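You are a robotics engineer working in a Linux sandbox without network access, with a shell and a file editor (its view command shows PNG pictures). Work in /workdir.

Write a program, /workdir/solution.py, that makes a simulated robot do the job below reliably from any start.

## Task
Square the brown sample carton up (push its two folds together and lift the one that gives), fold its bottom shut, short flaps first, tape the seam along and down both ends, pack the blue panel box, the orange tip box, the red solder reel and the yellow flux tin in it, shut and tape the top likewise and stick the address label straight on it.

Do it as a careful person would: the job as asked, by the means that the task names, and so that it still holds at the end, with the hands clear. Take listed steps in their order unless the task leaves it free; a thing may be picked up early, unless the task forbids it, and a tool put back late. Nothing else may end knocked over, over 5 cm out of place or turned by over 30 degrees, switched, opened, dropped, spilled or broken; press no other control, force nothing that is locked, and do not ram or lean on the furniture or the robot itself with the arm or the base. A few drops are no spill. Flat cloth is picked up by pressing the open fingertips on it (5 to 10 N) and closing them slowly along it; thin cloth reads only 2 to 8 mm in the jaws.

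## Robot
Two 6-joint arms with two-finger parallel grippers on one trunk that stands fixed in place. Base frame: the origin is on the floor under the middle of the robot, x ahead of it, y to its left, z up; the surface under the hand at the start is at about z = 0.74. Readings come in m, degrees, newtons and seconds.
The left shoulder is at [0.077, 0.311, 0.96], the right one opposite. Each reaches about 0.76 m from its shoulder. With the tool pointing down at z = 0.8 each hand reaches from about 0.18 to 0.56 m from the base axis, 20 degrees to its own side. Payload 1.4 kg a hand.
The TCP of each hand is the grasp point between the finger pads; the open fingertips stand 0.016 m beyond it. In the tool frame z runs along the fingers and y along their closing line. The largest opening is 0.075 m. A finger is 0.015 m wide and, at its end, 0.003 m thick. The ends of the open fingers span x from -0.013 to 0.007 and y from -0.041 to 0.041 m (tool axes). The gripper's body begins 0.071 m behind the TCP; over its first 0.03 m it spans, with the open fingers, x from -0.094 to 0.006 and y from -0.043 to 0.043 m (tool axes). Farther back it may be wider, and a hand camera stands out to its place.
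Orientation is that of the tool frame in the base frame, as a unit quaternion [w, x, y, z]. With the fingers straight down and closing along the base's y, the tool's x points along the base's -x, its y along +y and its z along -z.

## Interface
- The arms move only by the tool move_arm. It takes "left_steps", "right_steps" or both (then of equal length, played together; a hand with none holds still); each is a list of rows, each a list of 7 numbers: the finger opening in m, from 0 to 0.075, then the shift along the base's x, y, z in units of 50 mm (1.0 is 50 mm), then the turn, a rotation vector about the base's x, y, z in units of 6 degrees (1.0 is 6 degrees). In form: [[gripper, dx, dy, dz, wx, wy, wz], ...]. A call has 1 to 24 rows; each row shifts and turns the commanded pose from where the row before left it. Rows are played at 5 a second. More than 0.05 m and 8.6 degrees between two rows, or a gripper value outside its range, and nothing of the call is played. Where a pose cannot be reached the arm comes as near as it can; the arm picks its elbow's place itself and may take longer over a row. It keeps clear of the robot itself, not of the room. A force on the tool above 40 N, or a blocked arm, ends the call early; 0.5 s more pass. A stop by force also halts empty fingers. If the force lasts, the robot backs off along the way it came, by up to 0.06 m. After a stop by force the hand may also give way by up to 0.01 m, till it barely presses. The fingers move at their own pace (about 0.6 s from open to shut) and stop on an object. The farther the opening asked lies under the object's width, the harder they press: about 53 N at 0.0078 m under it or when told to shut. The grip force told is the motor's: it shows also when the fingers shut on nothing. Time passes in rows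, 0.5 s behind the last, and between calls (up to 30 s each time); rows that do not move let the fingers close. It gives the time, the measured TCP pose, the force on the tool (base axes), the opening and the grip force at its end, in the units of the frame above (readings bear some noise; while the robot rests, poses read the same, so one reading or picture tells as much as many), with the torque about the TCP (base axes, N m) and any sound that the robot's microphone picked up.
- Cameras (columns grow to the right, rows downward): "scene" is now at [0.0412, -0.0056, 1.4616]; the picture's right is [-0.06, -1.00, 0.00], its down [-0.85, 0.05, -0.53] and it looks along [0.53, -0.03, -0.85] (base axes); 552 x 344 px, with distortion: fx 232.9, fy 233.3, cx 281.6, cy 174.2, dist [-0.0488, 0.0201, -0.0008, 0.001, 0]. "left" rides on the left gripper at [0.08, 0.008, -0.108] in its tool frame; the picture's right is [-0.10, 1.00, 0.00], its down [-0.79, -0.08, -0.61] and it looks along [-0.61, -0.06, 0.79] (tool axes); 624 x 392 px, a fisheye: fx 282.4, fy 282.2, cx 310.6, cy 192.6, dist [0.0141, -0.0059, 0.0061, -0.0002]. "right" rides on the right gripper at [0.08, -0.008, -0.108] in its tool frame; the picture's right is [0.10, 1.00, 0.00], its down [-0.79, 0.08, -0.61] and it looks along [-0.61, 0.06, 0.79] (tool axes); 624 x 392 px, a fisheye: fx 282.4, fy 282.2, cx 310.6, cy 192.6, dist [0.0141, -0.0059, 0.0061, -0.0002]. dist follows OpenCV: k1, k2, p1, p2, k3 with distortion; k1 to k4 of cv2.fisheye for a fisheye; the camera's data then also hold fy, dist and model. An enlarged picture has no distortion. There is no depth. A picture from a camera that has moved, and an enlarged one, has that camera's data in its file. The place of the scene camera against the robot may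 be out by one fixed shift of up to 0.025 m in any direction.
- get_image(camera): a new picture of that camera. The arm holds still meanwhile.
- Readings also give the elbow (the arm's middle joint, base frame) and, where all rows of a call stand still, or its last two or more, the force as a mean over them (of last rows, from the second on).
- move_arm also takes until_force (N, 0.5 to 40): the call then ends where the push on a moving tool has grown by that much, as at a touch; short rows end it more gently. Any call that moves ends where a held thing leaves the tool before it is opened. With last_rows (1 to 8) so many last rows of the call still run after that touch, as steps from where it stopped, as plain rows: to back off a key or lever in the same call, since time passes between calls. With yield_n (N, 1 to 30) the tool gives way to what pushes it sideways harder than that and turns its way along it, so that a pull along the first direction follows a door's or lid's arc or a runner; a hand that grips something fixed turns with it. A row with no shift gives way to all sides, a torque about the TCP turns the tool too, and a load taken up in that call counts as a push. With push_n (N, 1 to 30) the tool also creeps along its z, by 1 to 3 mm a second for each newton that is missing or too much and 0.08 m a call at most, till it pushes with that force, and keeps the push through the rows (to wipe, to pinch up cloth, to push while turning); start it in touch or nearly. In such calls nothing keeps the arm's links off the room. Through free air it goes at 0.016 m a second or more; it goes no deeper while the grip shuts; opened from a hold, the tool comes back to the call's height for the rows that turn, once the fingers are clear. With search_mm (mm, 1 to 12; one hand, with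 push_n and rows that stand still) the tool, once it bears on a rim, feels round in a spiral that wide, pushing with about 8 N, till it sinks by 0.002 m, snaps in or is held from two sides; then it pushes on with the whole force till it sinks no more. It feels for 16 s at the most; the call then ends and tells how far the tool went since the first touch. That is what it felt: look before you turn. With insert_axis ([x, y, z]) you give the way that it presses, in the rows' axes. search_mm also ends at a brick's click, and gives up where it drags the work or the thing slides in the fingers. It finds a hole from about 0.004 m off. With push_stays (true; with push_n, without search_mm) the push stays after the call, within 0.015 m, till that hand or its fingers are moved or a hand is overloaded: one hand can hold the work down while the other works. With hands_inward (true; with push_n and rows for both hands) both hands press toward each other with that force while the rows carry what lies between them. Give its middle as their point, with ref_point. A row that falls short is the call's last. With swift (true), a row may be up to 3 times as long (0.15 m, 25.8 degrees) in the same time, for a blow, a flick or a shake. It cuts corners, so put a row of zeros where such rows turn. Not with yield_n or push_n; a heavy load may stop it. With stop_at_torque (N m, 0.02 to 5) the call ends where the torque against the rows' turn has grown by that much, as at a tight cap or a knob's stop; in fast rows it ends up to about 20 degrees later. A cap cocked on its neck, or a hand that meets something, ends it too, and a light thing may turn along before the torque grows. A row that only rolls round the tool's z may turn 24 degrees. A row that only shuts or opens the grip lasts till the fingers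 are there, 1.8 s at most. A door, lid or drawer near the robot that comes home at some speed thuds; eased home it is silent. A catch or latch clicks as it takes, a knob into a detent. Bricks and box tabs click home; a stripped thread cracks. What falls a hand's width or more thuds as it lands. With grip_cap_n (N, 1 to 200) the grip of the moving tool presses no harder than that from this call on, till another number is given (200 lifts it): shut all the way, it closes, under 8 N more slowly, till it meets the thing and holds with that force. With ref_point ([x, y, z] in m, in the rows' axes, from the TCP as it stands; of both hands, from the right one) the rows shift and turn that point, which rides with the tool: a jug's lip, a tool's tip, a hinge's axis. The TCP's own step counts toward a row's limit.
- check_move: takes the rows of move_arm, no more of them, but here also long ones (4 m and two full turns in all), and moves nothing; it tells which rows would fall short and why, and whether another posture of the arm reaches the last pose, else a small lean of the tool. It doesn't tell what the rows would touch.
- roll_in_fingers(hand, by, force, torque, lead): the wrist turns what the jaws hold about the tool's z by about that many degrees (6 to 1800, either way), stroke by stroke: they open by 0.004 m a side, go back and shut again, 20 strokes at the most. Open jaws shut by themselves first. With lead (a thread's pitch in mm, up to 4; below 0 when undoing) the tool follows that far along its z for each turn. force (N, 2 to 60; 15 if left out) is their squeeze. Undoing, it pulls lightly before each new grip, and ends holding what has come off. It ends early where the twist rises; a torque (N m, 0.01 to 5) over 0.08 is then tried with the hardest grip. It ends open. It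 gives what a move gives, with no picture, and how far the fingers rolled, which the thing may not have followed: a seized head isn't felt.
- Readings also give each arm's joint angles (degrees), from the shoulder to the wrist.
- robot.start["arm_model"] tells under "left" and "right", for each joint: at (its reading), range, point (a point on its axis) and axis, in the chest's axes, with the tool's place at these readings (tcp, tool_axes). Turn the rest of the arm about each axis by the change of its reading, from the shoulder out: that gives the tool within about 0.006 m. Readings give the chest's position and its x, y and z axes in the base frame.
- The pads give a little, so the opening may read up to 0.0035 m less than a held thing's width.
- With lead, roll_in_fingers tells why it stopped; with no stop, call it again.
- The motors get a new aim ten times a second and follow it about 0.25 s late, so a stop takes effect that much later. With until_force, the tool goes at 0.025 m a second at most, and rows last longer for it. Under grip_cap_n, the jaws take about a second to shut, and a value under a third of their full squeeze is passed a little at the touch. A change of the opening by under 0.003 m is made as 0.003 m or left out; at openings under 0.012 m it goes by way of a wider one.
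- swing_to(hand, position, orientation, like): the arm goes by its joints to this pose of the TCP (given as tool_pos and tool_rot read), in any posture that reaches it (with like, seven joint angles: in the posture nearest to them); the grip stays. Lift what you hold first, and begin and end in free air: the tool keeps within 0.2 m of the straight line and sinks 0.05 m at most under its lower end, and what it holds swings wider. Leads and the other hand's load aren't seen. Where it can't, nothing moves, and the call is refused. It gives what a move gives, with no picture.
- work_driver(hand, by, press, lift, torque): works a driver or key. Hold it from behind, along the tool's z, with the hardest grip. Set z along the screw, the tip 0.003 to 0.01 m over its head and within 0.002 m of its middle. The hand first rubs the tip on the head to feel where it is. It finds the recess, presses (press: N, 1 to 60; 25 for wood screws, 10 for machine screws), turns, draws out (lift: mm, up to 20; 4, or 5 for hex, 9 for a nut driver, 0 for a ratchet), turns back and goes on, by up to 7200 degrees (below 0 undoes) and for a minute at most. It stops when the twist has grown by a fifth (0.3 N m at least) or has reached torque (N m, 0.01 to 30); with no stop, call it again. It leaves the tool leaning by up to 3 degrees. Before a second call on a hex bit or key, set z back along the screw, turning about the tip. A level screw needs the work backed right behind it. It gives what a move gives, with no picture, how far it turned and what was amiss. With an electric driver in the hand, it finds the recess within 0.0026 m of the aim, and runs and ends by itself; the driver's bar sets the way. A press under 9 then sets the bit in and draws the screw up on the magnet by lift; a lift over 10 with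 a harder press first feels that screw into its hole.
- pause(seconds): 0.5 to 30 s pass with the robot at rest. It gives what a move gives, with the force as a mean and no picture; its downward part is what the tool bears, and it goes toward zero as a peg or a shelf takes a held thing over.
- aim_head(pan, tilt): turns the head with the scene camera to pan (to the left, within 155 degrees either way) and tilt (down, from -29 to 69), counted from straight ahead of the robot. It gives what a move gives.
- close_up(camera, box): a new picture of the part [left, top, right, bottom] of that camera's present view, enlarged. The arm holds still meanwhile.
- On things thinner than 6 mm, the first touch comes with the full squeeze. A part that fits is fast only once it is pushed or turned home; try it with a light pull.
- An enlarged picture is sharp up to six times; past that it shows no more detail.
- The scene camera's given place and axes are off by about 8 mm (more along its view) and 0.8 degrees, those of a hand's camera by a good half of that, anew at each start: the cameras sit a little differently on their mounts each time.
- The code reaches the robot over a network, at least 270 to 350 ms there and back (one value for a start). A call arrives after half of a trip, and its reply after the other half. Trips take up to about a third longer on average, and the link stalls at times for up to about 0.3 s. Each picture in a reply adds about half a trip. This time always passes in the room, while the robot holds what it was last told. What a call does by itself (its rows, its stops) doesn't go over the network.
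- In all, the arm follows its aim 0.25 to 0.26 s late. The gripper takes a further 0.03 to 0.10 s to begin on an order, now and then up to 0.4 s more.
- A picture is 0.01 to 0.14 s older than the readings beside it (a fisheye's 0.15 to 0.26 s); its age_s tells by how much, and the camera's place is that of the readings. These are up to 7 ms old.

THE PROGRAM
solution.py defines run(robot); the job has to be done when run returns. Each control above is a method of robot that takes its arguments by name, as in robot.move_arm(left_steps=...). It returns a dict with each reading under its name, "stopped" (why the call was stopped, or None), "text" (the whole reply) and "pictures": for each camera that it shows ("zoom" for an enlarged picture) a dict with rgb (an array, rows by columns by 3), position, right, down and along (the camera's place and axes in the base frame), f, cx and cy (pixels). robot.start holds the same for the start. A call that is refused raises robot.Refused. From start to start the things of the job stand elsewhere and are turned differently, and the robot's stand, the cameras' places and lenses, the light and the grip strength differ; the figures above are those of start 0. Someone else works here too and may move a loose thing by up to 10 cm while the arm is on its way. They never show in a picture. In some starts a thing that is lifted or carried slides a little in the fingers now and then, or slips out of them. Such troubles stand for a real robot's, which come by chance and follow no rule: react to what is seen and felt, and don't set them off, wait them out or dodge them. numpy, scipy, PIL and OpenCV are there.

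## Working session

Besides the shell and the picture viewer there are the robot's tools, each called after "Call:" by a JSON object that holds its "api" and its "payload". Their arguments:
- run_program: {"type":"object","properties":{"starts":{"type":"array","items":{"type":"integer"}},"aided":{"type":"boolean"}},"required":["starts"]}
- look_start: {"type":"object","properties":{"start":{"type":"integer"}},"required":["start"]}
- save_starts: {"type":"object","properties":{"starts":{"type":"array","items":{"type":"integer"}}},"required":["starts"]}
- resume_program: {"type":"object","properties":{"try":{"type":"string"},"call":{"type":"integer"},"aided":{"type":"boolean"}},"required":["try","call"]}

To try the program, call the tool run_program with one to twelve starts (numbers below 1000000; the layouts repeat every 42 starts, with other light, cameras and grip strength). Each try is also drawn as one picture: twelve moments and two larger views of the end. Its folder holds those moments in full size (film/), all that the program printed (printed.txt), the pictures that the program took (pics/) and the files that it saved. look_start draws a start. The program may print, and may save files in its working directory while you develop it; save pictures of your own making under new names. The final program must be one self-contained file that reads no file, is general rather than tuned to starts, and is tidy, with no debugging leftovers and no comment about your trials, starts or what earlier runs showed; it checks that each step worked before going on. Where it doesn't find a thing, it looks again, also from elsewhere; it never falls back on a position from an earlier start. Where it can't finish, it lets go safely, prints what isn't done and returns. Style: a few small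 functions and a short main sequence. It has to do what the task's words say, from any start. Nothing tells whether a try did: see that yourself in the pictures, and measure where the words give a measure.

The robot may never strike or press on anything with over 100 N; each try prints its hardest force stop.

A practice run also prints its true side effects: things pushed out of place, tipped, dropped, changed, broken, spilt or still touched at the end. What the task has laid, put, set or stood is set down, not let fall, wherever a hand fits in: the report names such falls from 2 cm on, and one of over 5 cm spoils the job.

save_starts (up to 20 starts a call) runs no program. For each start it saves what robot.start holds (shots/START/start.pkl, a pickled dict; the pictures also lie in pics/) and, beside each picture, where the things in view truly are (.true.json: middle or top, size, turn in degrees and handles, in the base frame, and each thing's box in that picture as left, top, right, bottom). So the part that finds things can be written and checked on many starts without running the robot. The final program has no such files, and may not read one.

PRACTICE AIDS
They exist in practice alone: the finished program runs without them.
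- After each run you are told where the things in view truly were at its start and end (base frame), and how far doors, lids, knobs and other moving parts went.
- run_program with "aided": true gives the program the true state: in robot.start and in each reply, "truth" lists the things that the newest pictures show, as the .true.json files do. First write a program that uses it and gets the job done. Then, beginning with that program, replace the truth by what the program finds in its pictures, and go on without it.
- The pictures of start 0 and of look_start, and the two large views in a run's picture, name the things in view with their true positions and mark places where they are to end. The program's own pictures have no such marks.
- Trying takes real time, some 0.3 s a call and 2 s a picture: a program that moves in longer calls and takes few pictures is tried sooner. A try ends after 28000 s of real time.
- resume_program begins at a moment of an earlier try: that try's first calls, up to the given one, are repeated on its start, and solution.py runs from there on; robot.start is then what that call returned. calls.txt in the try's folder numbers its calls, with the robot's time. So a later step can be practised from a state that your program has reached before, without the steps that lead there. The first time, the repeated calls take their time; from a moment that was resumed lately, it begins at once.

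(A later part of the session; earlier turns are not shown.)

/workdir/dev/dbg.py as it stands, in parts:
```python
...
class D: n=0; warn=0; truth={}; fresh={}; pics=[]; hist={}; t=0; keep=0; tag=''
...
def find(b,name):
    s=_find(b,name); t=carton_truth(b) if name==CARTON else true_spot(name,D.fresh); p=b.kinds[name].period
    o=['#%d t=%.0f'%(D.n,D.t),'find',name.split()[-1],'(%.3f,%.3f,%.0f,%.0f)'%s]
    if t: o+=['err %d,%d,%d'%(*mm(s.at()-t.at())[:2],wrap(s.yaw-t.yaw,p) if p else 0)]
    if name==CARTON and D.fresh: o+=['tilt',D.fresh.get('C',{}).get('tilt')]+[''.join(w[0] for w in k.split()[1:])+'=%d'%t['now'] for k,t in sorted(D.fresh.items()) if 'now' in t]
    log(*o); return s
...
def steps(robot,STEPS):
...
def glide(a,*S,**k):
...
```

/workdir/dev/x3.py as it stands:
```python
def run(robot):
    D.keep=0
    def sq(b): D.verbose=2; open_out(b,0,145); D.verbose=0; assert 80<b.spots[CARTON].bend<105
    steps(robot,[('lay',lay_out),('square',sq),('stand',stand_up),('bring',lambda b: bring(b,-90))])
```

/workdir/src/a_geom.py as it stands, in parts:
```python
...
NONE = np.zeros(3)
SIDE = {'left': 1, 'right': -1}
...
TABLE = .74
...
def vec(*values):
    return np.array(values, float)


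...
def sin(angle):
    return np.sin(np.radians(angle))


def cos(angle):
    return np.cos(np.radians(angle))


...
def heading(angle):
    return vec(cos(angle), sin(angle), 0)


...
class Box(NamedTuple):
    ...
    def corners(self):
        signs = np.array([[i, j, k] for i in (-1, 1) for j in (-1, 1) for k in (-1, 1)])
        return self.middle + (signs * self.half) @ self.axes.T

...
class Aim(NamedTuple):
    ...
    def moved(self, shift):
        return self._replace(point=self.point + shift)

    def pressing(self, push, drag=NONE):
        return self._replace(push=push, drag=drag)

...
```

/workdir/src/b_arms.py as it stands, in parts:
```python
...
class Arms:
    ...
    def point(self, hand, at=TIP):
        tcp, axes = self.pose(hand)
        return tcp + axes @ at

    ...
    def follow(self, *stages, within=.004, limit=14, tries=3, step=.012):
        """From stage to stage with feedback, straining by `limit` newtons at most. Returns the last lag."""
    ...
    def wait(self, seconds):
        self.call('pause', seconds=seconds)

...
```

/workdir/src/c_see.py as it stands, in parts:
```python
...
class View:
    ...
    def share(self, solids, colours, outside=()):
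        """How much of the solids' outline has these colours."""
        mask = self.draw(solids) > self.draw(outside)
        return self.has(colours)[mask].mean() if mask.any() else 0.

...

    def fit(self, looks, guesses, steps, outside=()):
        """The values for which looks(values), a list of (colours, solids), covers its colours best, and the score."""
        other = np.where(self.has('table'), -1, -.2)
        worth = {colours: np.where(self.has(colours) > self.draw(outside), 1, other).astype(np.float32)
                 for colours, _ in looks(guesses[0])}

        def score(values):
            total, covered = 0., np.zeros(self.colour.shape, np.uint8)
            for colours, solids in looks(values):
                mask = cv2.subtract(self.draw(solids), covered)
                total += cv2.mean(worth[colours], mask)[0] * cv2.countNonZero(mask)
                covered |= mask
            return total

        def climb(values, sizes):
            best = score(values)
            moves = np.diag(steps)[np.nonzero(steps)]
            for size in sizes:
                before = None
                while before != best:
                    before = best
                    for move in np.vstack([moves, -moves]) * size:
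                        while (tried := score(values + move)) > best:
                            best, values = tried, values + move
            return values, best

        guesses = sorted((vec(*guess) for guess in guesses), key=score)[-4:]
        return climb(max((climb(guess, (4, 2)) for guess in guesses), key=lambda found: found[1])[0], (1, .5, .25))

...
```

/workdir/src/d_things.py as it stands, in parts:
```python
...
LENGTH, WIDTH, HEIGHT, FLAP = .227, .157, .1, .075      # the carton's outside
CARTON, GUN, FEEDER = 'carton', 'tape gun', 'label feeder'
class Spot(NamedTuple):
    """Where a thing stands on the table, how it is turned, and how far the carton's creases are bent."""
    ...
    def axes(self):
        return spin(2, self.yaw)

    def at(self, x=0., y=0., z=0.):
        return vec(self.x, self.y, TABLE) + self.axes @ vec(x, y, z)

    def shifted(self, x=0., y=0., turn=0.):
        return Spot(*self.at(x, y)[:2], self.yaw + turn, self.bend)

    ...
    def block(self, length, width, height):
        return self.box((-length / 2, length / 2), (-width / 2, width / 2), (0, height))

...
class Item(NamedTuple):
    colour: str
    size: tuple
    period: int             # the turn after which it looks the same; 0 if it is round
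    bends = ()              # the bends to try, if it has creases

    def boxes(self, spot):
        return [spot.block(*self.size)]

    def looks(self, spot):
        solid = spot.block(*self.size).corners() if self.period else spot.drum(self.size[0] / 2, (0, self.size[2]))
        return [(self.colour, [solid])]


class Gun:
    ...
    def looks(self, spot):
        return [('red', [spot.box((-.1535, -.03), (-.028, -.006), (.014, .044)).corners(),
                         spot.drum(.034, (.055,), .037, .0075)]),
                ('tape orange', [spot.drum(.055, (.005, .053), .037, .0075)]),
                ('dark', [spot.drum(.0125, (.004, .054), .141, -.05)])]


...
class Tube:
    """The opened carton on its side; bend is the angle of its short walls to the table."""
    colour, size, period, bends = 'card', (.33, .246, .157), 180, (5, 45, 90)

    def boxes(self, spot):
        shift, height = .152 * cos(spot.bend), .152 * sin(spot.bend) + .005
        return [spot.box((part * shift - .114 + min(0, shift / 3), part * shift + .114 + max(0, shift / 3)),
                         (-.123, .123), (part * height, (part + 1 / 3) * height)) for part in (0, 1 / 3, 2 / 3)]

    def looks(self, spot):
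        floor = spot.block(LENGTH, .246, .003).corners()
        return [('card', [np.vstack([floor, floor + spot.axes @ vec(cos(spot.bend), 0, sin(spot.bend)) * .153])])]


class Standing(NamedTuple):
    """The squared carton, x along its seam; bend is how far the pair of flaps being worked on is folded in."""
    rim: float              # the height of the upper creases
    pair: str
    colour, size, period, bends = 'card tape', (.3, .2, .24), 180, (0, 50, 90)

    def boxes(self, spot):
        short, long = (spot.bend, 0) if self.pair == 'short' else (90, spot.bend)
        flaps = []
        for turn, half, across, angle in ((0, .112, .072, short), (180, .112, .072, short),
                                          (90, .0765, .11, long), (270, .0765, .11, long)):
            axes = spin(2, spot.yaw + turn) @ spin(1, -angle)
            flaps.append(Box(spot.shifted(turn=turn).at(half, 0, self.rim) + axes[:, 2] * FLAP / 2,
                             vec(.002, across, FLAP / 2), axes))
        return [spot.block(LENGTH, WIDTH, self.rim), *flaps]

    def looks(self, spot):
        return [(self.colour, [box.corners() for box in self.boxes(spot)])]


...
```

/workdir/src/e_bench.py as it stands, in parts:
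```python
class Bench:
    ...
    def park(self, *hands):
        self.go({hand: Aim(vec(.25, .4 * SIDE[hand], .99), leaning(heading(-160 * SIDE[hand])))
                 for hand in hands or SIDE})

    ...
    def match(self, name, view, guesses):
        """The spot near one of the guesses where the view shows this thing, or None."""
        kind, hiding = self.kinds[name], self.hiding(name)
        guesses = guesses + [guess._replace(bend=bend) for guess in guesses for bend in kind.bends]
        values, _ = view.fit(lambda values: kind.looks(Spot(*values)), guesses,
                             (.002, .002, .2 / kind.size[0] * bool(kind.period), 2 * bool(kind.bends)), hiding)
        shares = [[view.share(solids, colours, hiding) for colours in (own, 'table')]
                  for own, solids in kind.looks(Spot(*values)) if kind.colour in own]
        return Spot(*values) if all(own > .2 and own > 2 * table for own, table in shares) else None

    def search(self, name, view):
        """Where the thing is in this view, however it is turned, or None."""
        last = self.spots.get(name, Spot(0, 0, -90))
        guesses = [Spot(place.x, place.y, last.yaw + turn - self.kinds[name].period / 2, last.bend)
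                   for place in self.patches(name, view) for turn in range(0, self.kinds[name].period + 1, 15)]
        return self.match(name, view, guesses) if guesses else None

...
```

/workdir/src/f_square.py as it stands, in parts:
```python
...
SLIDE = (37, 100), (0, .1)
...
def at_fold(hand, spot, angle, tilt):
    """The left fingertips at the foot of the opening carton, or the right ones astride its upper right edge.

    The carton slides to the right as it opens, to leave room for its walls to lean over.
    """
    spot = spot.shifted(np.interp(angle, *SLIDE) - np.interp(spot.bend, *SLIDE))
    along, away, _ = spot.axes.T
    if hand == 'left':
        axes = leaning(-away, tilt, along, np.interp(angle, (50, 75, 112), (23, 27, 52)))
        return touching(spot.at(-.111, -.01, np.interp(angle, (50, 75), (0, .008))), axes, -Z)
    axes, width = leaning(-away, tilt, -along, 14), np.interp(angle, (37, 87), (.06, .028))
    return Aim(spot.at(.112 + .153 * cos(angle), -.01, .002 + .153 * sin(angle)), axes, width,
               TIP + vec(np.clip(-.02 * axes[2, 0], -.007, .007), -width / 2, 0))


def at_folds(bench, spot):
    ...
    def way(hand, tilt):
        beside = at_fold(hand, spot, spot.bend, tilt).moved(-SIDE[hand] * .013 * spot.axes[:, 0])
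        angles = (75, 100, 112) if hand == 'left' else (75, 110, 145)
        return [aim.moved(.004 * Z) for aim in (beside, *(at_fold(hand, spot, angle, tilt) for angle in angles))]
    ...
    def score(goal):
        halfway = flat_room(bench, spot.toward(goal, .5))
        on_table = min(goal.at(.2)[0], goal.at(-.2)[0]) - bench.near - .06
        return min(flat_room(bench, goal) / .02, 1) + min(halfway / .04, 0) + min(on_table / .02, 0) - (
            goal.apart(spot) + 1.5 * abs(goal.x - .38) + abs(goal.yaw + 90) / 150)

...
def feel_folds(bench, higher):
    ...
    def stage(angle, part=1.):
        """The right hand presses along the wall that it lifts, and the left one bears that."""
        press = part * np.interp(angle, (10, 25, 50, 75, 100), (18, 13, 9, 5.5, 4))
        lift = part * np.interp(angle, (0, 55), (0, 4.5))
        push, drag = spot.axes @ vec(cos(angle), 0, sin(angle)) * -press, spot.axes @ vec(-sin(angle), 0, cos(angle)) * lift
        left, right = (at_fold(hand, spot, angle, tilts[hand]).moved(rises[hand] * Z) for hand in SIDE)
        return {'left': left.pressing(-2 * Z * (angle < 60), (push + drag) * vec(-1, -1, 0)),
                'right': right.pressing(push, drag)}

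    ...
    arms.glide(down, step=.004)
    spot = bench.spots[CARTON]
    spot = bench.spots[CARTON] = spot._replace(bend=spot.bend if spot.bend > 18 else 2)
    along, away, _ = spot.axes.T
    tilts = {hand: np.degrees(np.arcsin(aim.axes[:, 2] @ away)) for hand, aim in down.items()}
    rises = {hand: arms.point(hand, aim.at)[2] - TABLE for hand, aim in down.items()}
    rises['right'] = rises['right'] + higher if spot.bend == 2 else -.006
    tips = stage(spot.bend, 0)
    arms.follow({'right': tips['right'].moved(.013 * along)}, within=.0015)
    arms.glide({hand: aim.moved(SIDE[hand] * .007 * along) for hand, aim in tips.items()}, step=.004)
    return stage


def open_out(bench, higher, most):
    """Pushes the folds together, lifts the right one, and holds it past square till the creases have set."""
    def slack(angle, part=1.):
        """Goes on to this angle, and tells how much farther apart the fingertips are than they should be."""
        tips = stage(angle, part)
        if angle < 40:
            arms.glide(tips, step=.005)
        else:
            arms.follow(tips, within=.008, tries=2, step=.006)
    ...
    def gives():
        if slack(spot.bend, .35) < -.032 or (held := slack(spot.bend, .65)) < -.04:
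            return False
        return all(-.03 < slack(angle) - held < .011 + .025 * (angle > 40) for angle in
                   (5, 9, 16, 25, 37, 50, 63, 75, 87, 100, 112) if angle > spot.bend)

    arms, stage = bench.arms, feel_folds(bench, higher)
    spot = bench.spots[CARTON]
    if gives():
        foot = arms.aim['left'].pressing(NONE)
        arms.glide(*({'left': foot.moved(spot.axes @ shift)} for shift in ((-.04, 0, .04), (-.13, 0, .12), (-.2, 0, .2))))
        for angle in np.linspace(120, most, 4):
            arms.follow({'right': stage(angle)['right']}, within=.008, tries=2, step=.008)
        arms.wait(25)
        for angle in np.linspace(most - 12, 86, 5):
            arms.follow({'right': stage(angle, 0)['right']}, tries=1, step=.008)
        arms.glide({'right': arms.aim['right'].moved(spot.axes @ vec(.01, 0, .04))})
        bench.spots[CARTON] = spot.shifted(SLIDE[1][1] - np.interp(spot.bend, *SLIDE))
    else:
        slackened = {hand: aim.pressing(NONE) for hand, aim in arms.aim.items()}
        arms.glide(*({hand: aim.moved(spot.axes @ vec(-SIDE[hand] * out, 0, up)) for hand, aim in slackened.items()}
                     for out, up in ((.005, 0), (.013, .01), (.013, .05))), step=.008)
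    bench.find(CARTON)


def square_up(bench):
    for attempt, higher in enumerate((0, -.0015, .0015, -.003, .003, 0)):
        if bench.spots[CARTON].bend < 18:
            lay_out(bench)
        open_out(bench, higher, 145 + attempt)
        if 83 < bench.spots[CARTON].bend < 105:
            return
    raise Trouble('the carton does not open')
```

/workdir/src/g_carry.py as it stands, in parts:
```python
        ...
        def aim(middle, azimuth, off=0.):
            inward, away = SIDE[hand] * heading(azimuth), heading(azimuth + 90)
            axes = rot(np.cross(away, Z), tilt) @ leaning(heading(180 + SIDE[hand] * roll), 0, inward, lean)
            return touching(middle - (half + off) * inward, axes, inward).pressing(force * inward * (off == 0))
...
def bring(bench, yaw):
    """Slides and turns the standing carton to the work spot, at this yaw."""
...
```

```bash
cd /workdir && python3 - <<'EOF'
s=open('src/f_square.py').read()
s=s.replace("spot.at(-.111, -.01, np.interp(angle, (50, 75), (0, .008)))","spot.at(-.111, -.01, np.interp(angle, (16, 37, 75), (0, .002, .007)))")
s=s.replace("angles = (75, 100, 112) if hand == 'left' else (75, 110, 145)","angles = (75, 100, 112) if hand == 'left' else (75, 110, 135)")
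s=s.replace("left.pressing(-2 * Z * (angle < 60), (push + drag) * vec(-1, -1, 0))","left.pressing(NONE, -push - drag + (angle > 30) * part * .5 * along)")
s=s.replace("""    arms.follow({'right': tips['right'].moved(.013 * along)}, within=.0015)
""","""    arms.follow({hand: aim.moved(-SIDE[hand] * .013 * along) for hand, aim in tips.items()}, within=.0015, tries=4)
""")
old=s[s.index("    if gives():"):s.index("def square_up(")]
new='''    if gives():
        spot = bench.spots[CARTON] = spot.shifted(SLIDE[1][1] - np.interp(spot.bend, *SLIDE))._replace(bend=112)
        arms.glide({'left': arms.aim['left'].pressing(NONE).moved(spot.axes @ vec(-.06, 0, .045))})
        bench.park('left')
        for angle in (120, 128, 136):
            arms.follow({'right': stage(angle)['right']}, within=.008, tries=2, step=.008)
        arms.wait(30)
        for angle in (124, 112, 100, 90, 84):
            arms.follow({'right': stage(angle, 0)['right']}, tries=1, step=.008)
    arms.glide({hand: arms.aim[hand].pressing(NONE) for hand in SIDE}, step=.008)
    for hand in 'right', 'left':
        arms.glide({hand: arms.aim[hand].moved(spot.axes @ vec(-SIDE[hand] * .015, 0, .05))})
    bench.find(CARTON)


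'''
s=s.replace(old,new)
s=s.replace("def open_out(bench, higher, most):","def open_out(bench, higher):")
s=s.replace("for attempt, higher in enumerate((0, -.0015, .0015, -.003, .003, 0)):","for higher in 0, -.0015, .0015, -.003, .003, 0:").replace("open_out(bench, higher, 145 + attempt)","open_out(bench, higher)").replace("if 83 < bench","if 80 < bench")
s=s.replace("-push - drag + (angle > 30) * part * .5 * along","-push - drag")
open('src/f_square.py','w').write(s)
s=open('src/d_things.py').read()
s=s.replace("""        floor = spot.block(LENGTH, .246, .003).corners()
        return [('card', [np.vstack([floor, floor + spot.axes @ vec(cos(spot.bend), 0, sin(spot.bend)) * .153])])]""","""        floor, bend = spot.block(LENGTH, .246, .004 + .004 * cos(spot.bend)).corners(), max(spot.bend, 2)
        return [('card', [np.vstack([floor, floor + spot.axes @ vec(cos(bend), 0, sin(bend)) * .153])])]""")
open('src/d_things.py','w').write(s)
s=open('src/c_see.py').read()
s=s.replace("def fit(self, looks, guesses, steps, outside=()):","def fit(self, looks, guesses, moves, outside=()):").replace("            moves = np.diag(steps)[np.nonzero(steps)]\n","")
open('src/c_see.py','w').write(s)
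s=open('src/e_bench.py').read()
old=s[s.index("        values, _ = view.fit("):s.index("        shares = [[")]
new='''        moves = [(.002, 0, 0, 0), (0, .002, 0, 0), *[(0, 0, .2 / kind.size[0], 0)] * bool(kind.period),
                 *[(0, 0, 0, 2), (*.005 * heading(guesses[0].yaw)[:2], 0, 2)] * bool(kind.bends)]
        values, _ = view.fit(lambda values: kind.looks(Spot(*values)), guesses, np.array(moves), hiding)
'''
s=s.replace(old,new)
open('src/e_bench.py','w').write(s)
EOF
sed -i 's/open_out(b,0,145)/open_out(b,0)/' dev/x3.py; dev/mk dev/dbg.py dev/x3.py
```

```text
13:45:10
```

Call:
{"api": "run_program", "payload": {"starts": [0,1], "aided": true}}

```text
start 0: the program ran to its end; ended at 220 s after 121 calls; force stops 0; side effects: none; picture: runs/059_start0/film.png
truly, at the start (base frame, m): brown sample carton middle [0.383, 0.045, 0.742], turned -84.0 degrees; blue panel box middle [0.605, 0.133, 0.759], turned -42.0 degrees; brown sample carton inside top [0.341, 0.041, 0.818], turned -84.0 degrees; orange tip box middle [0.675, -0.425, 0.752], turned 100.0 degrees; red solder reel middle [0.546, 0.259, 0.756], turned 84.0 degrees; yellow flux tin middle [0.498, -0.507, 0.755], turned 174.0 degrees; address label middle [0.324, 0.3, 0.815], turned -103.0 degrees; label feeder middle [0.356, 0.293, 0.777], turned -103.0 degrees; red tape gun middle [0.419, -0.306, 0.769], turned 10.0 degrees; brown sample carton right bottom flap middle [0.32, -0.148, 0.744], turned to -0.0 degrees (shut 90.0, open 0.0); brown sample carton back bottom flap middle [0.313, -0.113, 0.751], turned to 0.0 degrees (shut 90.0, open 0.0); brown sample carton right wall middle [0.402, -0.139, 0.744], turned to 2.0 degrees (shut 90.0, open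 0.0)
truly, at the end (base frame, m): brown sample carton middle [0.334, -0.022, 0.864], turned -91.0 degrees; blue panel box middle [0.605, 0.133, 0.759], turned -42.0 degrees; brown sample carton inside top [0.411, -0.023, 0.906], turned -91.0 degrees; orange tip box middle [0.675, -0.425, 0.752], turned 100.0 degrees; red solder reel middle [0.546, 0.259, 0.756], turned 84.0 degrees; yellow flux tin middle [0.498, -0.507, 0.755], turned 174.0 degrees; address label middle [0.324, 0.3, 0.815], turned -103.0 degrees; brown sample carton right bottom flap middle [0.409, -0.133, 0.946], turned to 0.0 degrees (shut 90.0, open 0.0); brown sample carton left bottom flap middle [0.412, 0.09, 0.946], turned to -0.0 degrees (shut 90.0, open 0.0); brown sample carton left wall middle [0.412, 0.09, 0.864], turned to 91.1 degrees (shut 90.0, open 0.0); brown sample carton right wall middle [0.41, -0.133, 0.864], turned to 91.1 degrees (shut 90.0, open 0.0); brown sample carton left top flap middle [0.412, 0.09, 0.782], turned to -0.0 degrees (shut 90.0, open 0.0); brown sample carton right top flap middle [0.409, -0.133, 0.782], turned to 0.0 degrees (shut 90.0, open 0.0); brown sample carton back bottom flap middle [0.487, -0.021, 0.95], turned to 0.0 degrees (shut 90.0, open 0.0); brown sample carton front bottom flap middle [0.334, -0.022, 0.95], turned to 0.2 degrees (shut 90.0, open 0.0); brown sample carton back wall middle [0.487, -0.021, 0.864], turned to 88.9 degrees (shut 90.0, open 0.0)
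truly, parts that move: brown sample carton right bottom flap turns from 90 (shut) to 0 (open) degrees: -0 at the start, -0 to -0 on the way, 0 at the end; brown sample carton back bottom flap turns from 90 (shut) to 0 (open) degrees: 0 at the start, 0 to 0 on the way, 0 at the end; brown sample carton right wall turns from 90 (shut) to 0 (open) degrees: 2 at the start, 2 to 135 on the way, 91.1 at the end; brown sample carton left bottom flap turns from 90 (shut) to 0 (open) degrees: 0 at the start, 0 to 0 on the way, -0 at the end; brown sample carton left wall turns from 90 (shut) to 0 (open) degrees: 2 at the start, 2 to 135 on the way, 91.1 at the end; brown sample carton back wall turns from 90 (shut) to 0 (open) degrees: 178 at the start, 45 to 178 on the way, 88.9 at the end; brown sample carton front bottom flap turns from 90 (shut) to 0 (open) degrees: 0 at the start, 0 to 0.2 on the way, 0.2 at the end; brown sample carton left top flap turns from 90 (shut) to 0 (open) degrees: 0 at the start, 0 to 0 on the way, -0 at the end

start 1: the program ran to its end; ended at 132 s after 76 calls; force stops 0; side effects: none; picture: runs/059_start1/film.png
truly, at the start (base frame, m): blue panel box middle [0.692, 0.183, 0.759], turned -10.0 degrees; brown sample carton inside top [0.463, 0.144, 0.818], turned -92.0 degrees; orange tip box middle [0.599, -0.431, 0.752], turned -138.0 degrees; red solder reel middle [0.619, 0.311, 0.756], turned 157.0 degrees; yellow flux tin middle [0.443, -0.392, 0.755], turned 170.0 degrees; address label middle [0.448, 0.335, 0.815], turned -90.0 degrees; brown sample carton back bottom flap middle [0.414, -0.005, 0.751], turned to 0.0 degrees (shut 90.0, open 0.0); brown sample carton back wall middle [0.501,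 -0.007, 0.751], turned to 178.0 degrees (shut 90.0, open 0.0); brown sample carton front bottom flap middle [0.419, 0.145, 0.742], turned to 0.0 degrees (shut 90.0, open 0.0); brown sample carton left bottom flap middle [0.424, 0.18, 0.748], turned to 0.0 degrees (shut 90.0, open 0.0); label feeder middle [0.481, 0.335, 0.777], turned -90.0 degrees; brown sample carton back top flap middle [0.587, -0.01, 0.751], turned to 0.0 degrees (shut 90.0, open 0.0); red tape gun middle [0.519, -0.256, 0.769], turned 10.0 degrees; brown sample carton left wall middle [0.506, 0.178, 0.748], turned to 2.0 degrees (shut 90.0, open 0.0); brown sample carton front top flap middle [0.592, 0.14, 0.742], turned to 0.0 degrees (shut 90.0, open 0.0)
truly, at the end (base frame, m): brown sample carton middle [0.421, 0.049, 0.742], turned -78.0 degrees; blue panel box middle [0.692, 0.183, 0.759], turned -10.0 degrees; brown sample carton inside top [0.38, 0.04, 0.818], turned -78.0 degrees; orange tip box middle [0.599, -0.431, 0.752], turned -138.0 degrees; red solder reel middle [0.619, 0.311, 0.756], turned 157.0 degrees; yellow flux tin middle [0.443, -0.392, 0.755], turned 170.0 degrees; address label middle [0.448, 0.335, 0.815], turned -90.0 degrees; brown sample carton back wall middle [0.451, -0.098, 0.751], turned to 178.0 degrees (shut 90.0, open 0.0); brown sample carton back bottom flap middle [0.366, -0.116, 0.751], turned to 0.1 degrees (shut 90.0, open 0.0); brown sample carton left wall middle [0.414, 0.083, 0.748], turned to 2.0 degrees (shut 90.0, open 0.0); red tape gun middle [0.519, -0.256, 0.769], turned 10.0 degrees; brown sample carton back top flap middle [0.535, -0.081, 0.751], turned to 0.0 degrees (shut 90.0, open 0.0); brown sample carton left bottom flap middle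 [0.333, 0.067, 0.748], turned to 0.0 degrees (shut 90.0, open 0.0); label feeder middle [0.481, 0.335, 0.777], turned -90.0 degrees; brown sample carton left top flap middle [0.494, 0.1, 0.748], turned to 0.0 degrees (shut 90.0, open 0.0); brown sample carton front bottom flap middle [0.336, 0.031, 0.742], turned to 0.1 degrees (shut 90.0, open 0.0)
truly, parts that move: brown sample carton back bottom flap turns from 90 (shut) to 0 (open) degrees: 0 at the start, 0 to 0.1 on the way, 0.1 at the end; brown sample carton back wall turns from 90 (shut) to 0 (open) degrees: 178 at the start, 178 to 178 on the way, 178 at the end; brown sample carton front bottom flap turns from 90 (shut) to 0 (open) degrees: 0 at the start, 0 to 0.1 on the way, 0.1 at the end; brown sample carton left bottom flap turns from 90 (shut) to 0 (open) degrees: 0 at the start, 0 to 0 on the way, 0 at the end; brown sample carton back top flap turns from 90 (shut) to 0 (open) degrees: 0 at the start, 0 to 0 on the way, 0 at the end; brown sample carton left wall turns from 90 (shut) to 0 (open) degrees: 2 at the start, 2 to 2 on the way, 2 at the end; brown sample carton front top flap turns from 90 (shut) to 0 (open) degrees: 0 at the start, 0 to 0.2 on the way, 0.2 at the end; brown sample carton left top flap turns from 90 (shut) to 0 (open) degrees: 0 at the start, 0 to 0 on the way, 0 at the end
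```

```bash
cd /workdir && dev/lg 059 lay 70
```

```text
runs/059_start0
== lay call 41 t=76
#44 t=83 find carton (0.408,0.074,-101,-171) err 2,5,0 tilt 0 lw=2
#46 L [2 1 1] [0 0 0] R [1 0 2] [0 0 0] [406 69] -101.0 0 lw=2
#48 L [0 0 8] [-5 0 5] R [1 0 8] [-4 -3 13] [406 69] -101.0 0 lw=2
#50 L [-1 0 2] [-1 -1 0] R [-2 -1 -5] [-1 0 1] [406 69] -101.0 0 lw=2
#52 L [-1 0 1] [-2 0 1] R [1 0 1] [2 0 0] [406 69] -101.0 0 lw=2
#54 L [4 11 1] [5 3 1] R [-1 -1 1] [-1 -2 0] [408 73] -101.0 0 lw=2
#56 L [1 -4 1] [0 7 2] R [3 8 2] [1 -4 0] [408 73] -101.0 0 lw=2
#58 L [1 -6 2] [-2 11 1] R [3 9 3] [-4 -10 -1] [408 73] -101.0 0 lw=2
#60 L [0 -9 2] [2 15 0] R [4 10 1] [-3 -15 0] [408 72] -101.0 0 lw=4
#62 L [1 -9 3] [5 15 -3] R [4 10 0] [-3 -16 0] [408 72] -101.0 0 lw=8
#64 L [2 -8 2] [3 14 -2] R [2 9 -1] [-3 -15 2] [408 72] -102.0 0 lw=14
#66 L [1 -7 2] [1 11 -1] R [3 7 -1] [-1 -11 2] [408 72] -102.0 0 lw=24
#68 L [1 -6 3] [6 9 -3] R [3 9 2] [1 -8 3] [408 71] -101.0 1 lw=38
#70 L [1 -6 2] [4 8 -3] R [8 13 6] [-3 -7 4] [405 50] -100.0 1 lw=55
#72 L [0 -6 2] [2 6 -2] R [8 13 6] [1 -5 6] [405 50] -100.0 1 lw=55
#74 L [-1 -2 1] [6 6 -3] R [-7 -5 -9] [1 -2 3] [396 34] -102.0 1 lw=58
#76 L [-2 -2 1] [-4 7 0] R [-6 -2 -6] [-3 -4 5] [396 33] -102.0 2 lw=60
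#78 L [1 1 1] [-4 4 0] R [1 0 -4] [-1 -4 3] [397 18] -101.0 2 lw=73
#80 L [3 0 3] [2 3 -1] R [3 1 -2] [-1 -3 4] [395 -2] -101.0 3 lw=86
#82 L [0 -1 2] [2 2 -3] R [3 3 0] [-2 -1 3] [389 -24] -101.0 2 lw=101
#84 L [-1 -5 4] [5 0 -3] R [2 2 -1] [0 1 3] [388 -28] -101.0 3 lw=116
#86 L [-4 12 -22] [-4 -1 1] [387 -30] -101.0 0 lw=113
#89 R [1 1 -2] [-2 0 4] [387 -30] -101.0 0 lw=121
#91 R [-4 -5 -7] [0 1 4] [384 -46] -100.0 0 lw=133
#93 R [-8 -22 3] [-4 -4 12] [383 -49] -100.0 0 lw=135
#95 R [-8 -20 2] [-3 -5 14] [384 -48] -100.0 0 lw=135
#98 R [6 11 -14] [-1 -1 -1] [392 -37] -100.0 0 lw=133
#100 R [7 5 0] [1 0 0] [394 -32] -100.0 0 lw=115
#102 R [5 4 3] [3 2 2] [394 -32] -100.0 0 lw=102
#104 R [3 1 2] [2 1 0] [394 -33] -100.0 0 lw=96
#106 R [3 1 3] [0 1 2] [394 -33] -100.0 0 lw=93
#108 L [1 -1 -2] [0 0 0] R [2 2 3] [-3 -2 2] [394 -33] -100.0 0 lw=93
#110 R [-8 -3 -8] [-4 -1 -2] [393 -33] -100.0 0 lw=92
#112 L [22 10 -5] [-2 -2 -3] [393 -33] -100.0 0 lw=92
#113 t=196 find carton (0.392,-0.033,-101,93) err -1,0,-1 tilt 0 lw=92
== square call 113 t=196
#116 t=205 find carton (0.392,-0.036,-100,95) err -1,-3,0 tilt 0 lw=92
#121 t=219 find carton (0.414,-0.021,-90,3) err 3,0,0 tilt 90 lw=91
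== stand call 121 t=219
== bring call 121 t=219
real 233 sim 219 calls 121
runs/059_start1
== lay call 42 t=84
#45 t=93 find carton (0.408,0.090,-78,-2) err 0,-5,1 tilt 0 lw=2
#47 L [1 0 2] [0 0 3] R [-2 0 2] [0 0 1] [408 95] -79.0 0 lw=2
#49 L [-2 0 4] [-5 3 8] R [0 1 9] [-5 -1 11] [408 95] -79.0 1 lw=2
#51 L [-1 2 0] [-2 2 5] R [0 1 -5] [4 1 -3] [409 95] -79.0 0 lw=2
#53 L [-1 2 0] [-2 3 5] R [0 0 -1] [1 1 0] [409 95] -79.0 0 lw=2
#55 L [-1 1 0] [-4 4 8] R [0 0 -1] [1 0 -1] [409 95] -79.0 0 lw=2
#57 L [-1 1 0] [-6 5 9] R [0 0 0] [1 1 -1] [409 95] -79.0 0 lw=2
#59 L [-5 19 0] [-14 12 24] R [-2 -1 1] [0 0 -1] [409 95] -79.0 0 lw=2
#61 L [-3 11 1] [-12 13 17] R [-10 26 4] [0 -1 0] [408 104] -79.0 0 lw=2
#63 L [-3 10 1] [-14 19 18] R [-11 29 4] [1 -6 0] [408 104] -80.0 0 lw=2
#65 L [-2 8 2] [-14 24 16] R [-17 30 -3] [4 -12 -1] [406 103] -80.0 0 lw=2
#67 L [-1 8 3] [-16 25 16] R [-22 28 -6] [3 -11 -1] [405 103] -81.0 1 lw=2
#69 L [34 -78 55] [2 -1 1] R [-42 75 2] [0 0 -1] [421 49] -78.0 0 lw=2
#71 L [5 -8 0] [0 1 2] R [-1 0 1] [-2 1 0] [421 49] -78.0 0 lw=2
#73 R [-2 -2 -2] [3 1 -1] [421 49] -78.0 0 lw=2
#75 L [2 -5 -3] [0 -1 -2] [421 49] -78.0 0 lw=2
#76 t=130 find carton (0.455,-0.106,-77,178) err 34,-155,0 tilt 0 lw=2
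 def sq(b): D.verbose=2; open_out(b,0); D.verbose=0; assert 80<b.spots[CARTON].bend<105
 ^^^^^^^^^^^^^^^^^^^^^^^^^^^
AssertionError
real 121 sim 130 calls 76
```

```bash
cd /workdir && python3 - <<'EOF'
s=open('src/f_square.py').read()
old=s[s.index("    spot = bench.spots[CARTON]\n    spot = bench.spots[CARTON] = spot._replace"):s.index("def open_out(")]
new='''    spot = bench.spots[CARTON]
    spot = bench.spots[CARTON] = spot.shifted(-.013)._replace(bend=spot.bend if spot.bend > 18 else 2)
    along, away, _ = spot.axes.T
    tilts = {hand: np.degrees(np.arcsin(aim.axes[:, 2] @ away)) for hand, aim in down.items()}
    rises = {hand: arms.point(hand, aim.at)[2] - TABLE for hand, aim in down.items()}
    rises['right'] = rises['right'] + higher if spot.bend == 2 else -.006
    tips = stage(spot.bend, 0)
    arms.glide({'left': tips['left']})
    arms.follow({'right': tips['right'].moved(.026 * along)}, within=.0015, tries=4)
    arms.glide({'right': tips['right'].moved(-.008 * along)}, step=.004)
    return stage


'''
s=s.replace(old,new)
s=s.replace("np.interp(angle, (16, 37, 75), (0, .002, .007))","np.interp(angle, (16, 37, 75), (0, .005, .008))")
s=s.replace("(120, 128, 136)","(120, 128, 134)")
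open('src/f_square.py','w').write(s)
s=open('src/d_things.py').read()
s=s.replace("""        floor, bend = spot.block(LENGTH, .246, .004 + .004 * cos(spot.bend)).corners(), max(spot.bend, 2)
        return [('card', [np.vstack([floor, floor + spot.axes @ vec(cos(bend), 0, sin(bend)) * .153])])]""","""        floor = spot.block(LENGTH, .246, .004 + .004 * cos(spot.bend)).corners()
        return [('card', [np.vstack([floor, floor + spot.axes @ vec(cos(spot.bend), 0, sin(spot.bend)) * .153])])]""")
s=s.replace("180, (5, 45, 90)","180, (2, 45, 90, 120)").replace("180, (0, 50, 90)","180, (-60, 0, 50, 95)").replace("# the bends to try, if it has creases","# bends to try, from the least to the most, if it has creases")
open('src/d_things.py','w').write(s)
s=open('src/e_bench.py').read()
old=s[s.index("        values, _ = view.fit("):s.index("    def search(")]
new='''
        def spot_of(values):
            return Spot(*values[:3], np.clip(values[3], min(kind.bends, default=0), max(kind.bends, default=0)))

        spot = spot_of(view.fit(lambda values: kind.looks(spot_of(values)), guesses, np.array(moves), hiding))
        shares = [[view.share(solids, colours, hiding) for colours in (own, 'table')]
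                  for own, solids in kind.looks(spot) if kind.colour in own]
        return spot if all(own > .2 and own > 2 * table for own, table in shares) else None

'''
s=s.replace(old,new)
open('src/e_bench.py','w').write(s)
s=open('src/c_see.py').read()
s=s.replace("[0], (1, .5, .25))","[0], (1, .5, .25))[0]").replace("covers its colours best, and the score.","covers its colours best.")
open('src/c_see.py','w').write(s)
open('dev/x3.py','w').write('''def run(robot):
    D.keep=1
    steps(robot,[('lay',lay_out),('square',square_up),('stand',stand_up),('bring',lambda b: bring(b,-90))])
''')
EOF
dev/mk dev/dbg.py dev/x3.py
```

```text
13:50:23
```

Call:
{"api": "run_program", "payload": {"starts": [1,8,12,14], "aided": true}}

```text
start 1: the program ran to its end; ended at 231 s after 102 calls; force stops 0; side effects: none; picture: runs/060_start1/film.png
truly, at the start (base frame, m): blue panel box middle [0.692, 0.183, 0.759], turned -10.0 degrees; brown sample carton inside top [0.463, 0.144, 0.818], turned -92.0 degrees; orange tip box middle [0.599, -0.431, 0.752], turned -138.0 degrees; red solder reel middle [0.619, 0.311, 0.756], turned 157.0 degrees; yellow flux tin middle [0.443, -0.392, 0.755], turned 170.0 degrees; address label middle [0.448, 0.335, 0.815], turned -90.0 degrees; brown sample carton back bottom flap middle [0.414, -0.005, 0.751], turned to 0.0 degrees (shut 90.0, open 0.0); brown sample carton back wall middle [0.501, -0.007, 0.751], turned to 178.0 degrees (shut 90.0, open 0.0); brown sample carton front bottom flap middle [0.419, 0.145, 0.742], turned to 0.0 degrees (shut 90.0, open 0.0); brown sample carton left bottom flap middle [0.424, 0.18, 0.748], turned to 0.0 degrees (shut 90.0, open 0.0); label feeder middle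 [0.481, 0.335, 0.777], turned -90.0 degrees; brown sample carton back top flap middle [0.587, -0.01, 0.751], turned to 0.0 degrees (shut 90.0, open 0.0); red tape gun middle [0.519, -0.256, 0.769], turned 10.0 degrees; brown sample carton left wall middle [0.506, 0.178, 0.748], turned to 2.0 degrees (shut 90.0, open 0.0); brown sample carton front top flap middle [0.592, 0.14, 0.742], turned to 0.0 degrees (shut 90.0, open 0.0)
truly, at the end (base frame, m): brown sample carton middle [0.504, 0.035, 0.742], turned -91.0 degrees; blue panel box middle [0.692, 0.183, 0.759], turned -10.0 degrees; brown sample carton inside top [0.462, 0.036, 0.818], turned -91.0 degrees; orange tip box middle [0.599, -0.431, 0.752], turned -138.0 degrees; red solder reel middle [0.619, 0.311, 0.756], turned 157.0 degrees; yellow flux tin middle [0.443, -0.392, 0.755], turned 170.0 degrees; address label middle [0.448, 0.335, 0.815], turned -90.0 degrees; brown sample carton left bottom flap middle [0.424, 0.127, 0.816], turned to 0.6 degrees (shut 90.0, open 0.0); brown sample carton left wall middle [0.506, 0.125, 0.816], turned to 73.7 degrees (shut 90.0, open 0.0); brown sample carton right wall middle [0.5, -0.098, 0.815], turned to 73.7 degrees (shut 90.0, open 0.0); brown sample carton right bottom flap middle [0.418, -0.095, 0.815], turned to 1.3 degrees (shut 90.0, open 0.0); brown sample carton back bottom flap middle [0.416, -0.005, 0.889], turned to 0.0 degrees (shut 90.0, open 0.0); brown sample carton left top flap middle [0.588, 0.123, 0.816], turned to -0.0 degrees (shut 90.0, open 0.0); brown sample carton back wall middle [0.503, -0.007, 0.889], turned to 106.3 degrees (shut 90.0, open 0.0); brown sample carton right top flap middle [0.583, -0.1, 0.815], turned to -0.0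 degrees (shut 90.0, open 0.0); red tape gun middle [0.519, -0.256, 0.769], turned 10.0 degrees
truly, parts that move: brown sample carton back bottom flap turns from 90 (shut) to 0 (open) degrees: 0 at the start, 0 to 0 on the way, 0 at the end; brown sample carton back wall turns from 90 (shut) to 0 (open) degrees: 178 at the start, 45 to 178 on the way, 106.3 at the end; brown sample carton front bottom flap turns from 90 (shut) to 0 (open) degrees: 0 at the start, 0 to 0.1 on the way, 0.1 at the end; brown sample carton left bottom flap turns from 90 (shut) to 0 (open) degrees: 0 at the start, 0 to 0.6 on the way, 0.6 at the end; brown sample carton back top flap turns from 90 (shut) to 0 (open) degrees: 0 at the start, 0 to 0 on the way, 0 at the end; brown sample carton left wall turns from 90 (shut) to 0 (open) degrees: 2 at the start, 2 to 135 on the way, 73.7 at the end; brown sample carton front top flap turns from 90 (shut) to 0 (open) degrees: 0 at the start, 0 to 0.1 on the way, 0.1 at the end; brown sample carton left top flap turns from 90 (shut) to 0 (open) degrees: 0 at the start, 0 to 0 on the way, -0 at the end

start 8: the program ran to its end; ended at 190 s after 84 calls; force stops 0; side effects: none; picture: runs/060_start8/film.png
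truly, at the start (base frame, m): blue panel box middle [0.54, 0.332, 0.759], turned -57.0 degrees; brown sample carton inside top [0.267, 0.156, 0.818], turned -106.0 degrees; orange tip box middle [0.258, -0.423, 0.752], turned -114.0 degrees; red solder reel middle [0.389, 0.353, 0.756], turned -101.0 degrees; yellow flux tin middle [0.466, -0.479, 0.755], turned 55.0 degrees; address label middle [0.235, 0.345, 0.815], turned -88.0 degrees; brown sample carton left wall middle [0.317, 0.178, 0.748], turned to 2.0 degrees (shut 90.0, open 0.0); red tape gun middle [0.319, -0.256, 0.769], turned 10.0 degrees; label feeder middle [0.268, 0.346, 0.777], turned -88.0 degrees; brown sample carton left bottom flap middle [0.237, 0.201, 0.748], turned to 0.0 degrees (shut 90.0, open 0.0); brown sample carton left top flap middle [0.396, 0.156, 0.748], turned to 0.0 degrees (shut 90.0, open 0.0); brown sample carton front bottom flap middle [0.224, 0.168, 0.742], turned to 0.0 degrees (shut 90.0, open 0.0); brown sample carton front top flap middle [0.39, 0.121, 0.742], turned to 0.0 degrees (shut 90.0, open 0.0); brown sample carton back wall middle [0.266, 0.0, 0.751], turned to 178.0 degrees (shut 90.0, open 0.0); brown sample carton back bottom flap middle [0.183, 0.024, 0.751], turned to 0.0 degrees (shut 90.0, open 0.0); brown sample carton back top flap middle [0.349, -0.023, 0.751], turned to 0.0 degrees (shut 90.0, open 0.0)
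truly, at the end (base frame, m): brown sample carton middle [0.33, 0.01, 0.864], turned -91.0 degrees; blue panel box middle [0.54, 0.332, 0.759], turned -57.0 degrees; brown sample carton inside top [0.407, 0.008, 0.906], turned -91.0 degrees; orange tip box middle [0.258, -0.423, 0.752], turned -114.0 degrees; red solder reel middle [0.389, 0.353, 0.756], turned -101.0 degrees; yellow flux tin middle [0.466, -0.479, 0.755], turned 55.0 degrees; address label middle [0.235, 0.345, 0.815], turned -88.0 degrees; brown sample carton left bottom flap middle [0.409, 0.121, 0.946], turned to -0.0 degrees (shut 90.0, open 0.0); brown sample carton right bottom flap middle [0.405, -0.102, 0.946], turned to 0.0 degrees (shut 90.0, open 0.0); brown sample carton right wall middle [0.405, -0.102, 0.864], turned to 90.9 degrees (shut 90.0, open 0.0); brown sample carton left wall middle [0.409, 0.121, 0.864], turned to 90.9 degrees (shut 90.0, open 0.0); brown sample carton right top flap middle [0.405, -0.102, 0.782], turned to 0.0 degrees (shut 90.0, open 0.0); brown sample carton left top flap middle [0.409, 0.121, 0.782], turned to 1.2 degrees (shut 90.0, open 0.0); brown sample carton back bottom flap middle [0.484, 0.009, 0.95], turned to 0.0 degrees (shut 90.0, open 0.0); brown sample carton front bottom flap middle [0.33, 0.01, 0.95], turned to 0.1 degrees (shut 90.0, open 0.0); brown sample carton back wall middle [0.484, 0.009, 0.864], turned to 89.1 degrees (shut 90.0, open 0.0)
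truly, parts that move: brown sample carton left wall turns from 90 (shut) to 0 (open) degrees: 2 at the start, 2 to 135 on the way, 90.9 at the end; brown sample carton left bottom flap turns from 90 (shut) to 0 (open) degrees: 0 at the start, 0 to 0 on the way, -0 at the end; brown sample carton left top flap turns from 90 (shut) to 0 (open) degrees: 0 at the start, 0 to 1.8 on the way, 1.2 at the end; brown sample carton front bottom flap turns from 90 (shut) to 0 (open) degrees: 0 at the start, 0 to 0.1 on the way, 0.1 at the end; brown sample carton front top flap turns from 90 (shut) to 0 (open) degrees: 0 at the start, 0 to 0.1 on the way, 0.1 at the end; brown sample carton back wall turns from 90 (shut) to 0 (open) degrees: 178 at the start, 45 to 178 on the way, 89.1 at the end; brown sample carton back bottom flap turns from 90 (shut) to 0 (open) degrees: 0 at the start, 0 to 0 on the way, 0 at the end; brown sample carton back top flap turns from 90 (shut) to 0 (open) degrees: 0 at the start, 0 to 0 on the way, 0 at the end

start 12: the program ran to its end; ended at 218 s after 92 calls; force stops 5, the hardest at 40 N; side effects: none; picture: runs/060_start12/film.png
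truly, at the start (base frame, m): brown sample carton middle [0.431, 0.034, 0.742], turned -100.0 degrees; blue panel box middle [0.435, 0.209, 0.759], turned 14.0 degrees; brown sample carton inside top [0.389, 0.041, 0.818], turned -100.0 degrees; orange tip box middle [0.538, -0.502, 0.752], turned -149.0 degrees; red solder reel middle [0.443, 0.361, 0.756], turned 28.0 degrees; yellow flux tin middle [0.625, -0.233, 0.755], turned -123.0 degrees; address label middle [0.238, 0.247, 0.815], turned -80.0 degrees; red tape gun middle [0.369, -0.306, 0.769], turned 10.0 degrees; label feeder middle [0.271, 0.253, 0.777], turned -80.0 degrees; brown sample carton right bottom flap middle [0.318, -0.134, 0.744], turned to -0.0 degrees (shut 90.0, open 0.0); brown sample carton right wall middle [0.4, -0.148, 0.744], turned to 2.0 degrees (shut 90.0, open 0.0); brown sample carton back bottom flap middle [0.32, -0.099, 0.751], turned to 0.0 degrees (shut 90.0, open 0.0); brown sample carton back wall middle [0.405, -0.114, 0.751], turned to 178.0 degrees (shut 90.0, open 0.0); brown sample carton back top flap middle [0.491, -0.128, 0.751], turned to 0.0 degrees (shut 90.0, open 0.0)
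truly, at the end (base frame, m): brown sample carton middle [0.337, -0.016, 0.864], turned -84.0 degrees; blue panel box middle [0.435, 0.217, 0.759], turned 6.0 degrees; brown sample carton inside top [0.414, -0.008, 0.906], turned -84.0 degrees; orange tip box middle [0.538, -0.502, 0.752], turned -149.0 degrees; red solder reel middle [0.443, 0.361, 0.756], turned 28.0 degrees; yellow flux tin middle [0.628, -0.234, 0.755], turned -127.0 degrees; address label middle [0.238, 0.247, 0.815], turned -80.0 degrees; brown sample carton left bottom flap middle [0.403, 0.09, 0.946], turned to 0.0 degrees (shut 90.0, open 0.0); brown sample carton right bottom flap middle [0.425, -0.132, 0.946], turned to 0.0 degrees (shut 90.0, open 0.0); brown sample carton right wall middle [0.425, -0.132, 0.864], turned to 79.8 degrees (shut 90.0, open 0.0); brown sample carton left wall middle [0.403, 0.09, 0.864], turned to 79.8 degrees (shut 90.0, open 0.0); brown sample carton right top flap middle [0.425, -0.132, 0.782], turned to 0.0 degrees (shut 90.0, open 0.0); brown sample carton left top flap middle [0.403, 0.09, 0.782], turned to -0.0 degrees (shut 90.0, open 0.0); brown sample carton front bottom flap middle [0.338, -0.016, 0.95], turned to 0.4 degrees (shut 90.0, open 0.0); brown sample carton back bottom flap middle [0.491, -0.027, 0.95], turned to 0.0 degrees (shut 90.0, open 0.0); brown sample carton back wall middle [0.491, -0.027, 0.864], turned to 100.2 degrees (shut 90.0, open 0.0)
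truly, parts that move: brown sample carton right bottom flap turns from 90 (shut) to 0 (open) degrees: -0 at the start, -0 to -0 on the way, 0 at the end; brown sample carton right wall turns from 90 (shut) to 0 (open) degrees: 2 at the start, 2 to 135 on the way, 79.8 at the end; brown sample carton back bottom flap turns from 90 (shut) to 0 (open) degrees: 0 at the start, 0 to 0 on the way, 0 at the end; brown sample carton back wall turns from 90 (shut) to 0 (open) degrees: 178 at the start, 45 to 178 on the way, 100.2 at the end; brown sample carton back top flap turns from 90 (shut) to 0 (open) degrees: 0 at the start, -0.4 to 0 on the way, -0.4 at the end; brown sample carton left bottom flap turns from 90 (shut) to 0 (open) degrees: 0 at the start, 0 to 0 on the way, 0 at the end; brown sample carton front bottom flap turns from 90 (shut) to 0 (open) degrees: 0 at the start, 0 to 0.4 on the way, 0.4 at the end; brown sample carton left wall turns from 90 (shut) to 0 (open) degrees: 2 at the start, 2 to 135 on the way, 79.8 at the end

start 14: the program ran to its end; ended at 204 s after 88 calls; force stops 0; side effects: none; picture: runs/060_start14/film.png
truly, at the start (base frame, m): brown sample carton middle [0.418, -0.033, 0.742], turned -79.0 degrees; blue panel box middle [0.508, 0.356, 0.759], turned -116.0 degrees; brown sample carton inside top [0.377, -0.041, 0.818], turned -79.0 degrees; orange tip box middle [0.378, -0.578, 0.752], turned 45.0 degrees; red solder reel middle [0.656, 0.013, 0.756], turned -58.0 degrees; yellow flux tin middle [0.632, -0.551, 0.755], turned -172.0 degrees; address label middle [0.37, 0.19, 0.815], turned -79.0 degrees; brown sample carton left bottom flap middle [0.331, -0.014, 0.748], turned to 0.0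 degrees (shut 90.0, open 0.0); label feeder middle [0.403, 0.197, 0.777], turned -79.0 degrees; brown sample carton left wall middle [0.412, 0.002, 0.748], turned to 2.0 degrees (shut 90.0, open 0.0); brown sample carton front bottom flap middle [0.334, -0.049, 0.742], turned to 0.0 degrees (shut 90.0, open 0.0); brown sample carton left top flap middle [0.493, 0.017, 0.748], turned to 0.0 degrees (shut 90.0, open 0.0); brown sample carton front top flap middle [0.503, -0.017, 0.742], turned to 0.0 degrees (shut 90.0, open 0.0); brown sample carton back bottom flap middle [0.361, -0.196, 0.751], turned to 0.0 degrees (shut 90.0, open 0.0); brown sample carton back wall middle [0.446, -0.18, 0.751], turned to 178.0 degrees (shut 90.0, open 0.0); red tape gun middle [0.469, -0.356, 0.769], turned 10.0 degrees
truly, at the end (base frame, m): brown sample carton middle [0.342, -0.033, 0.864], turned -88.0 degrees; blue panel box middle [0.508, 0.356, 0.759], turned -116.0 degrees; brown sample carton inside top [0.419, -0.031, 0.906], turned -88.0 degrees; orange tip box middle [0.378, -0.578, 0.752], turned 45.0 degrees; red solder reel middle [0.656, 0.013, 0.756], turned -58.0 degrees; yellow flux tin middle [0.632, -0.551, 0.755], turned -172.0 degrees; address label middle [0.37, 0.19, 0.815], turned -79.0 degrees; brown sample carton left bottom flap middle [0.416, 0.073, 0.946], turned to -0.0 degrees (shut 90.0, open 0.0); brown sample carton right bottom flap middle [0.422, -0.151, 0.946], turned to 0.0 degrees (shut 90.0, open 0.0); brown sample carton left wall middle [0.416, 0.073, 0.864], turned to 83.4 degrees (shut 90.0, open 0.0); brown sample carton right wall middle [0.422, -0.151, 0.864], turned to 83.4 degrees (shut 90.0, open 0.0); brown sample carton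 left top flap middle [0.416, 0.073, 0.782], turned to -0.0 degrees (shut 90.0, open 0.0); brown sample carton right top flap middle [0.422, -0.151, 0.782], turned to 0.0 degrees (shut 90.0, open 0.0); label feeder middle [0.403, 0.197, 0.777], turned -79.0 degrees; brown sample carton back bottom flap middle [0.495, -0.045, 0.95], turned to 0.0 degrees (shut 90.0, open 0.0); brown sample carton front bottom flap middle [0.342, -0.033, 0.95], turned to 0.1 degrees (shut 90.0, open 0.0)
truly, parts that move: brown sample carton left bottom flap turns from 90 (shut) to 0 (open) degrees: 0 at the start, 0 to 0 on the way, -0 at the end; brown sample carton left wall turns from 90 (shut) to 0 (open) degrees: 2 at the start, 2 to 135 on the way, 83.4 at the end; brown sample carton front bottom flap turns from 90 (shut) to 0 (open) degrees: 0 at the start, 0 to 0.1 on the way, 0.1 at the end; brown sample carton left top flap turns from 90 (shut) to 0 (open) degrees: 0 at the start, 0 to 0 on the way, -0 at the end; brown sample carton front top flap turns from 90 (shut) to 0 (open) degrees: 0 at the start, 0 to 0.1 on the way, 0 at the end; brown sample carton back bottom flap turns from 90 (shut) to 0 (open) degrees: 0 at the start, 0 to 0 on the way, 0 at the end; brown sample carton back wall turns from 90 (shut) to 0 (open) degrees: 178 at the start, 45 to 178 on the way, 96.6 at the end; brown sample carton right bottom flap turns from 90 (shut) to 0 (open) degrees: -0 at the start, -0 to -0 on the way, 0 at the end
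```

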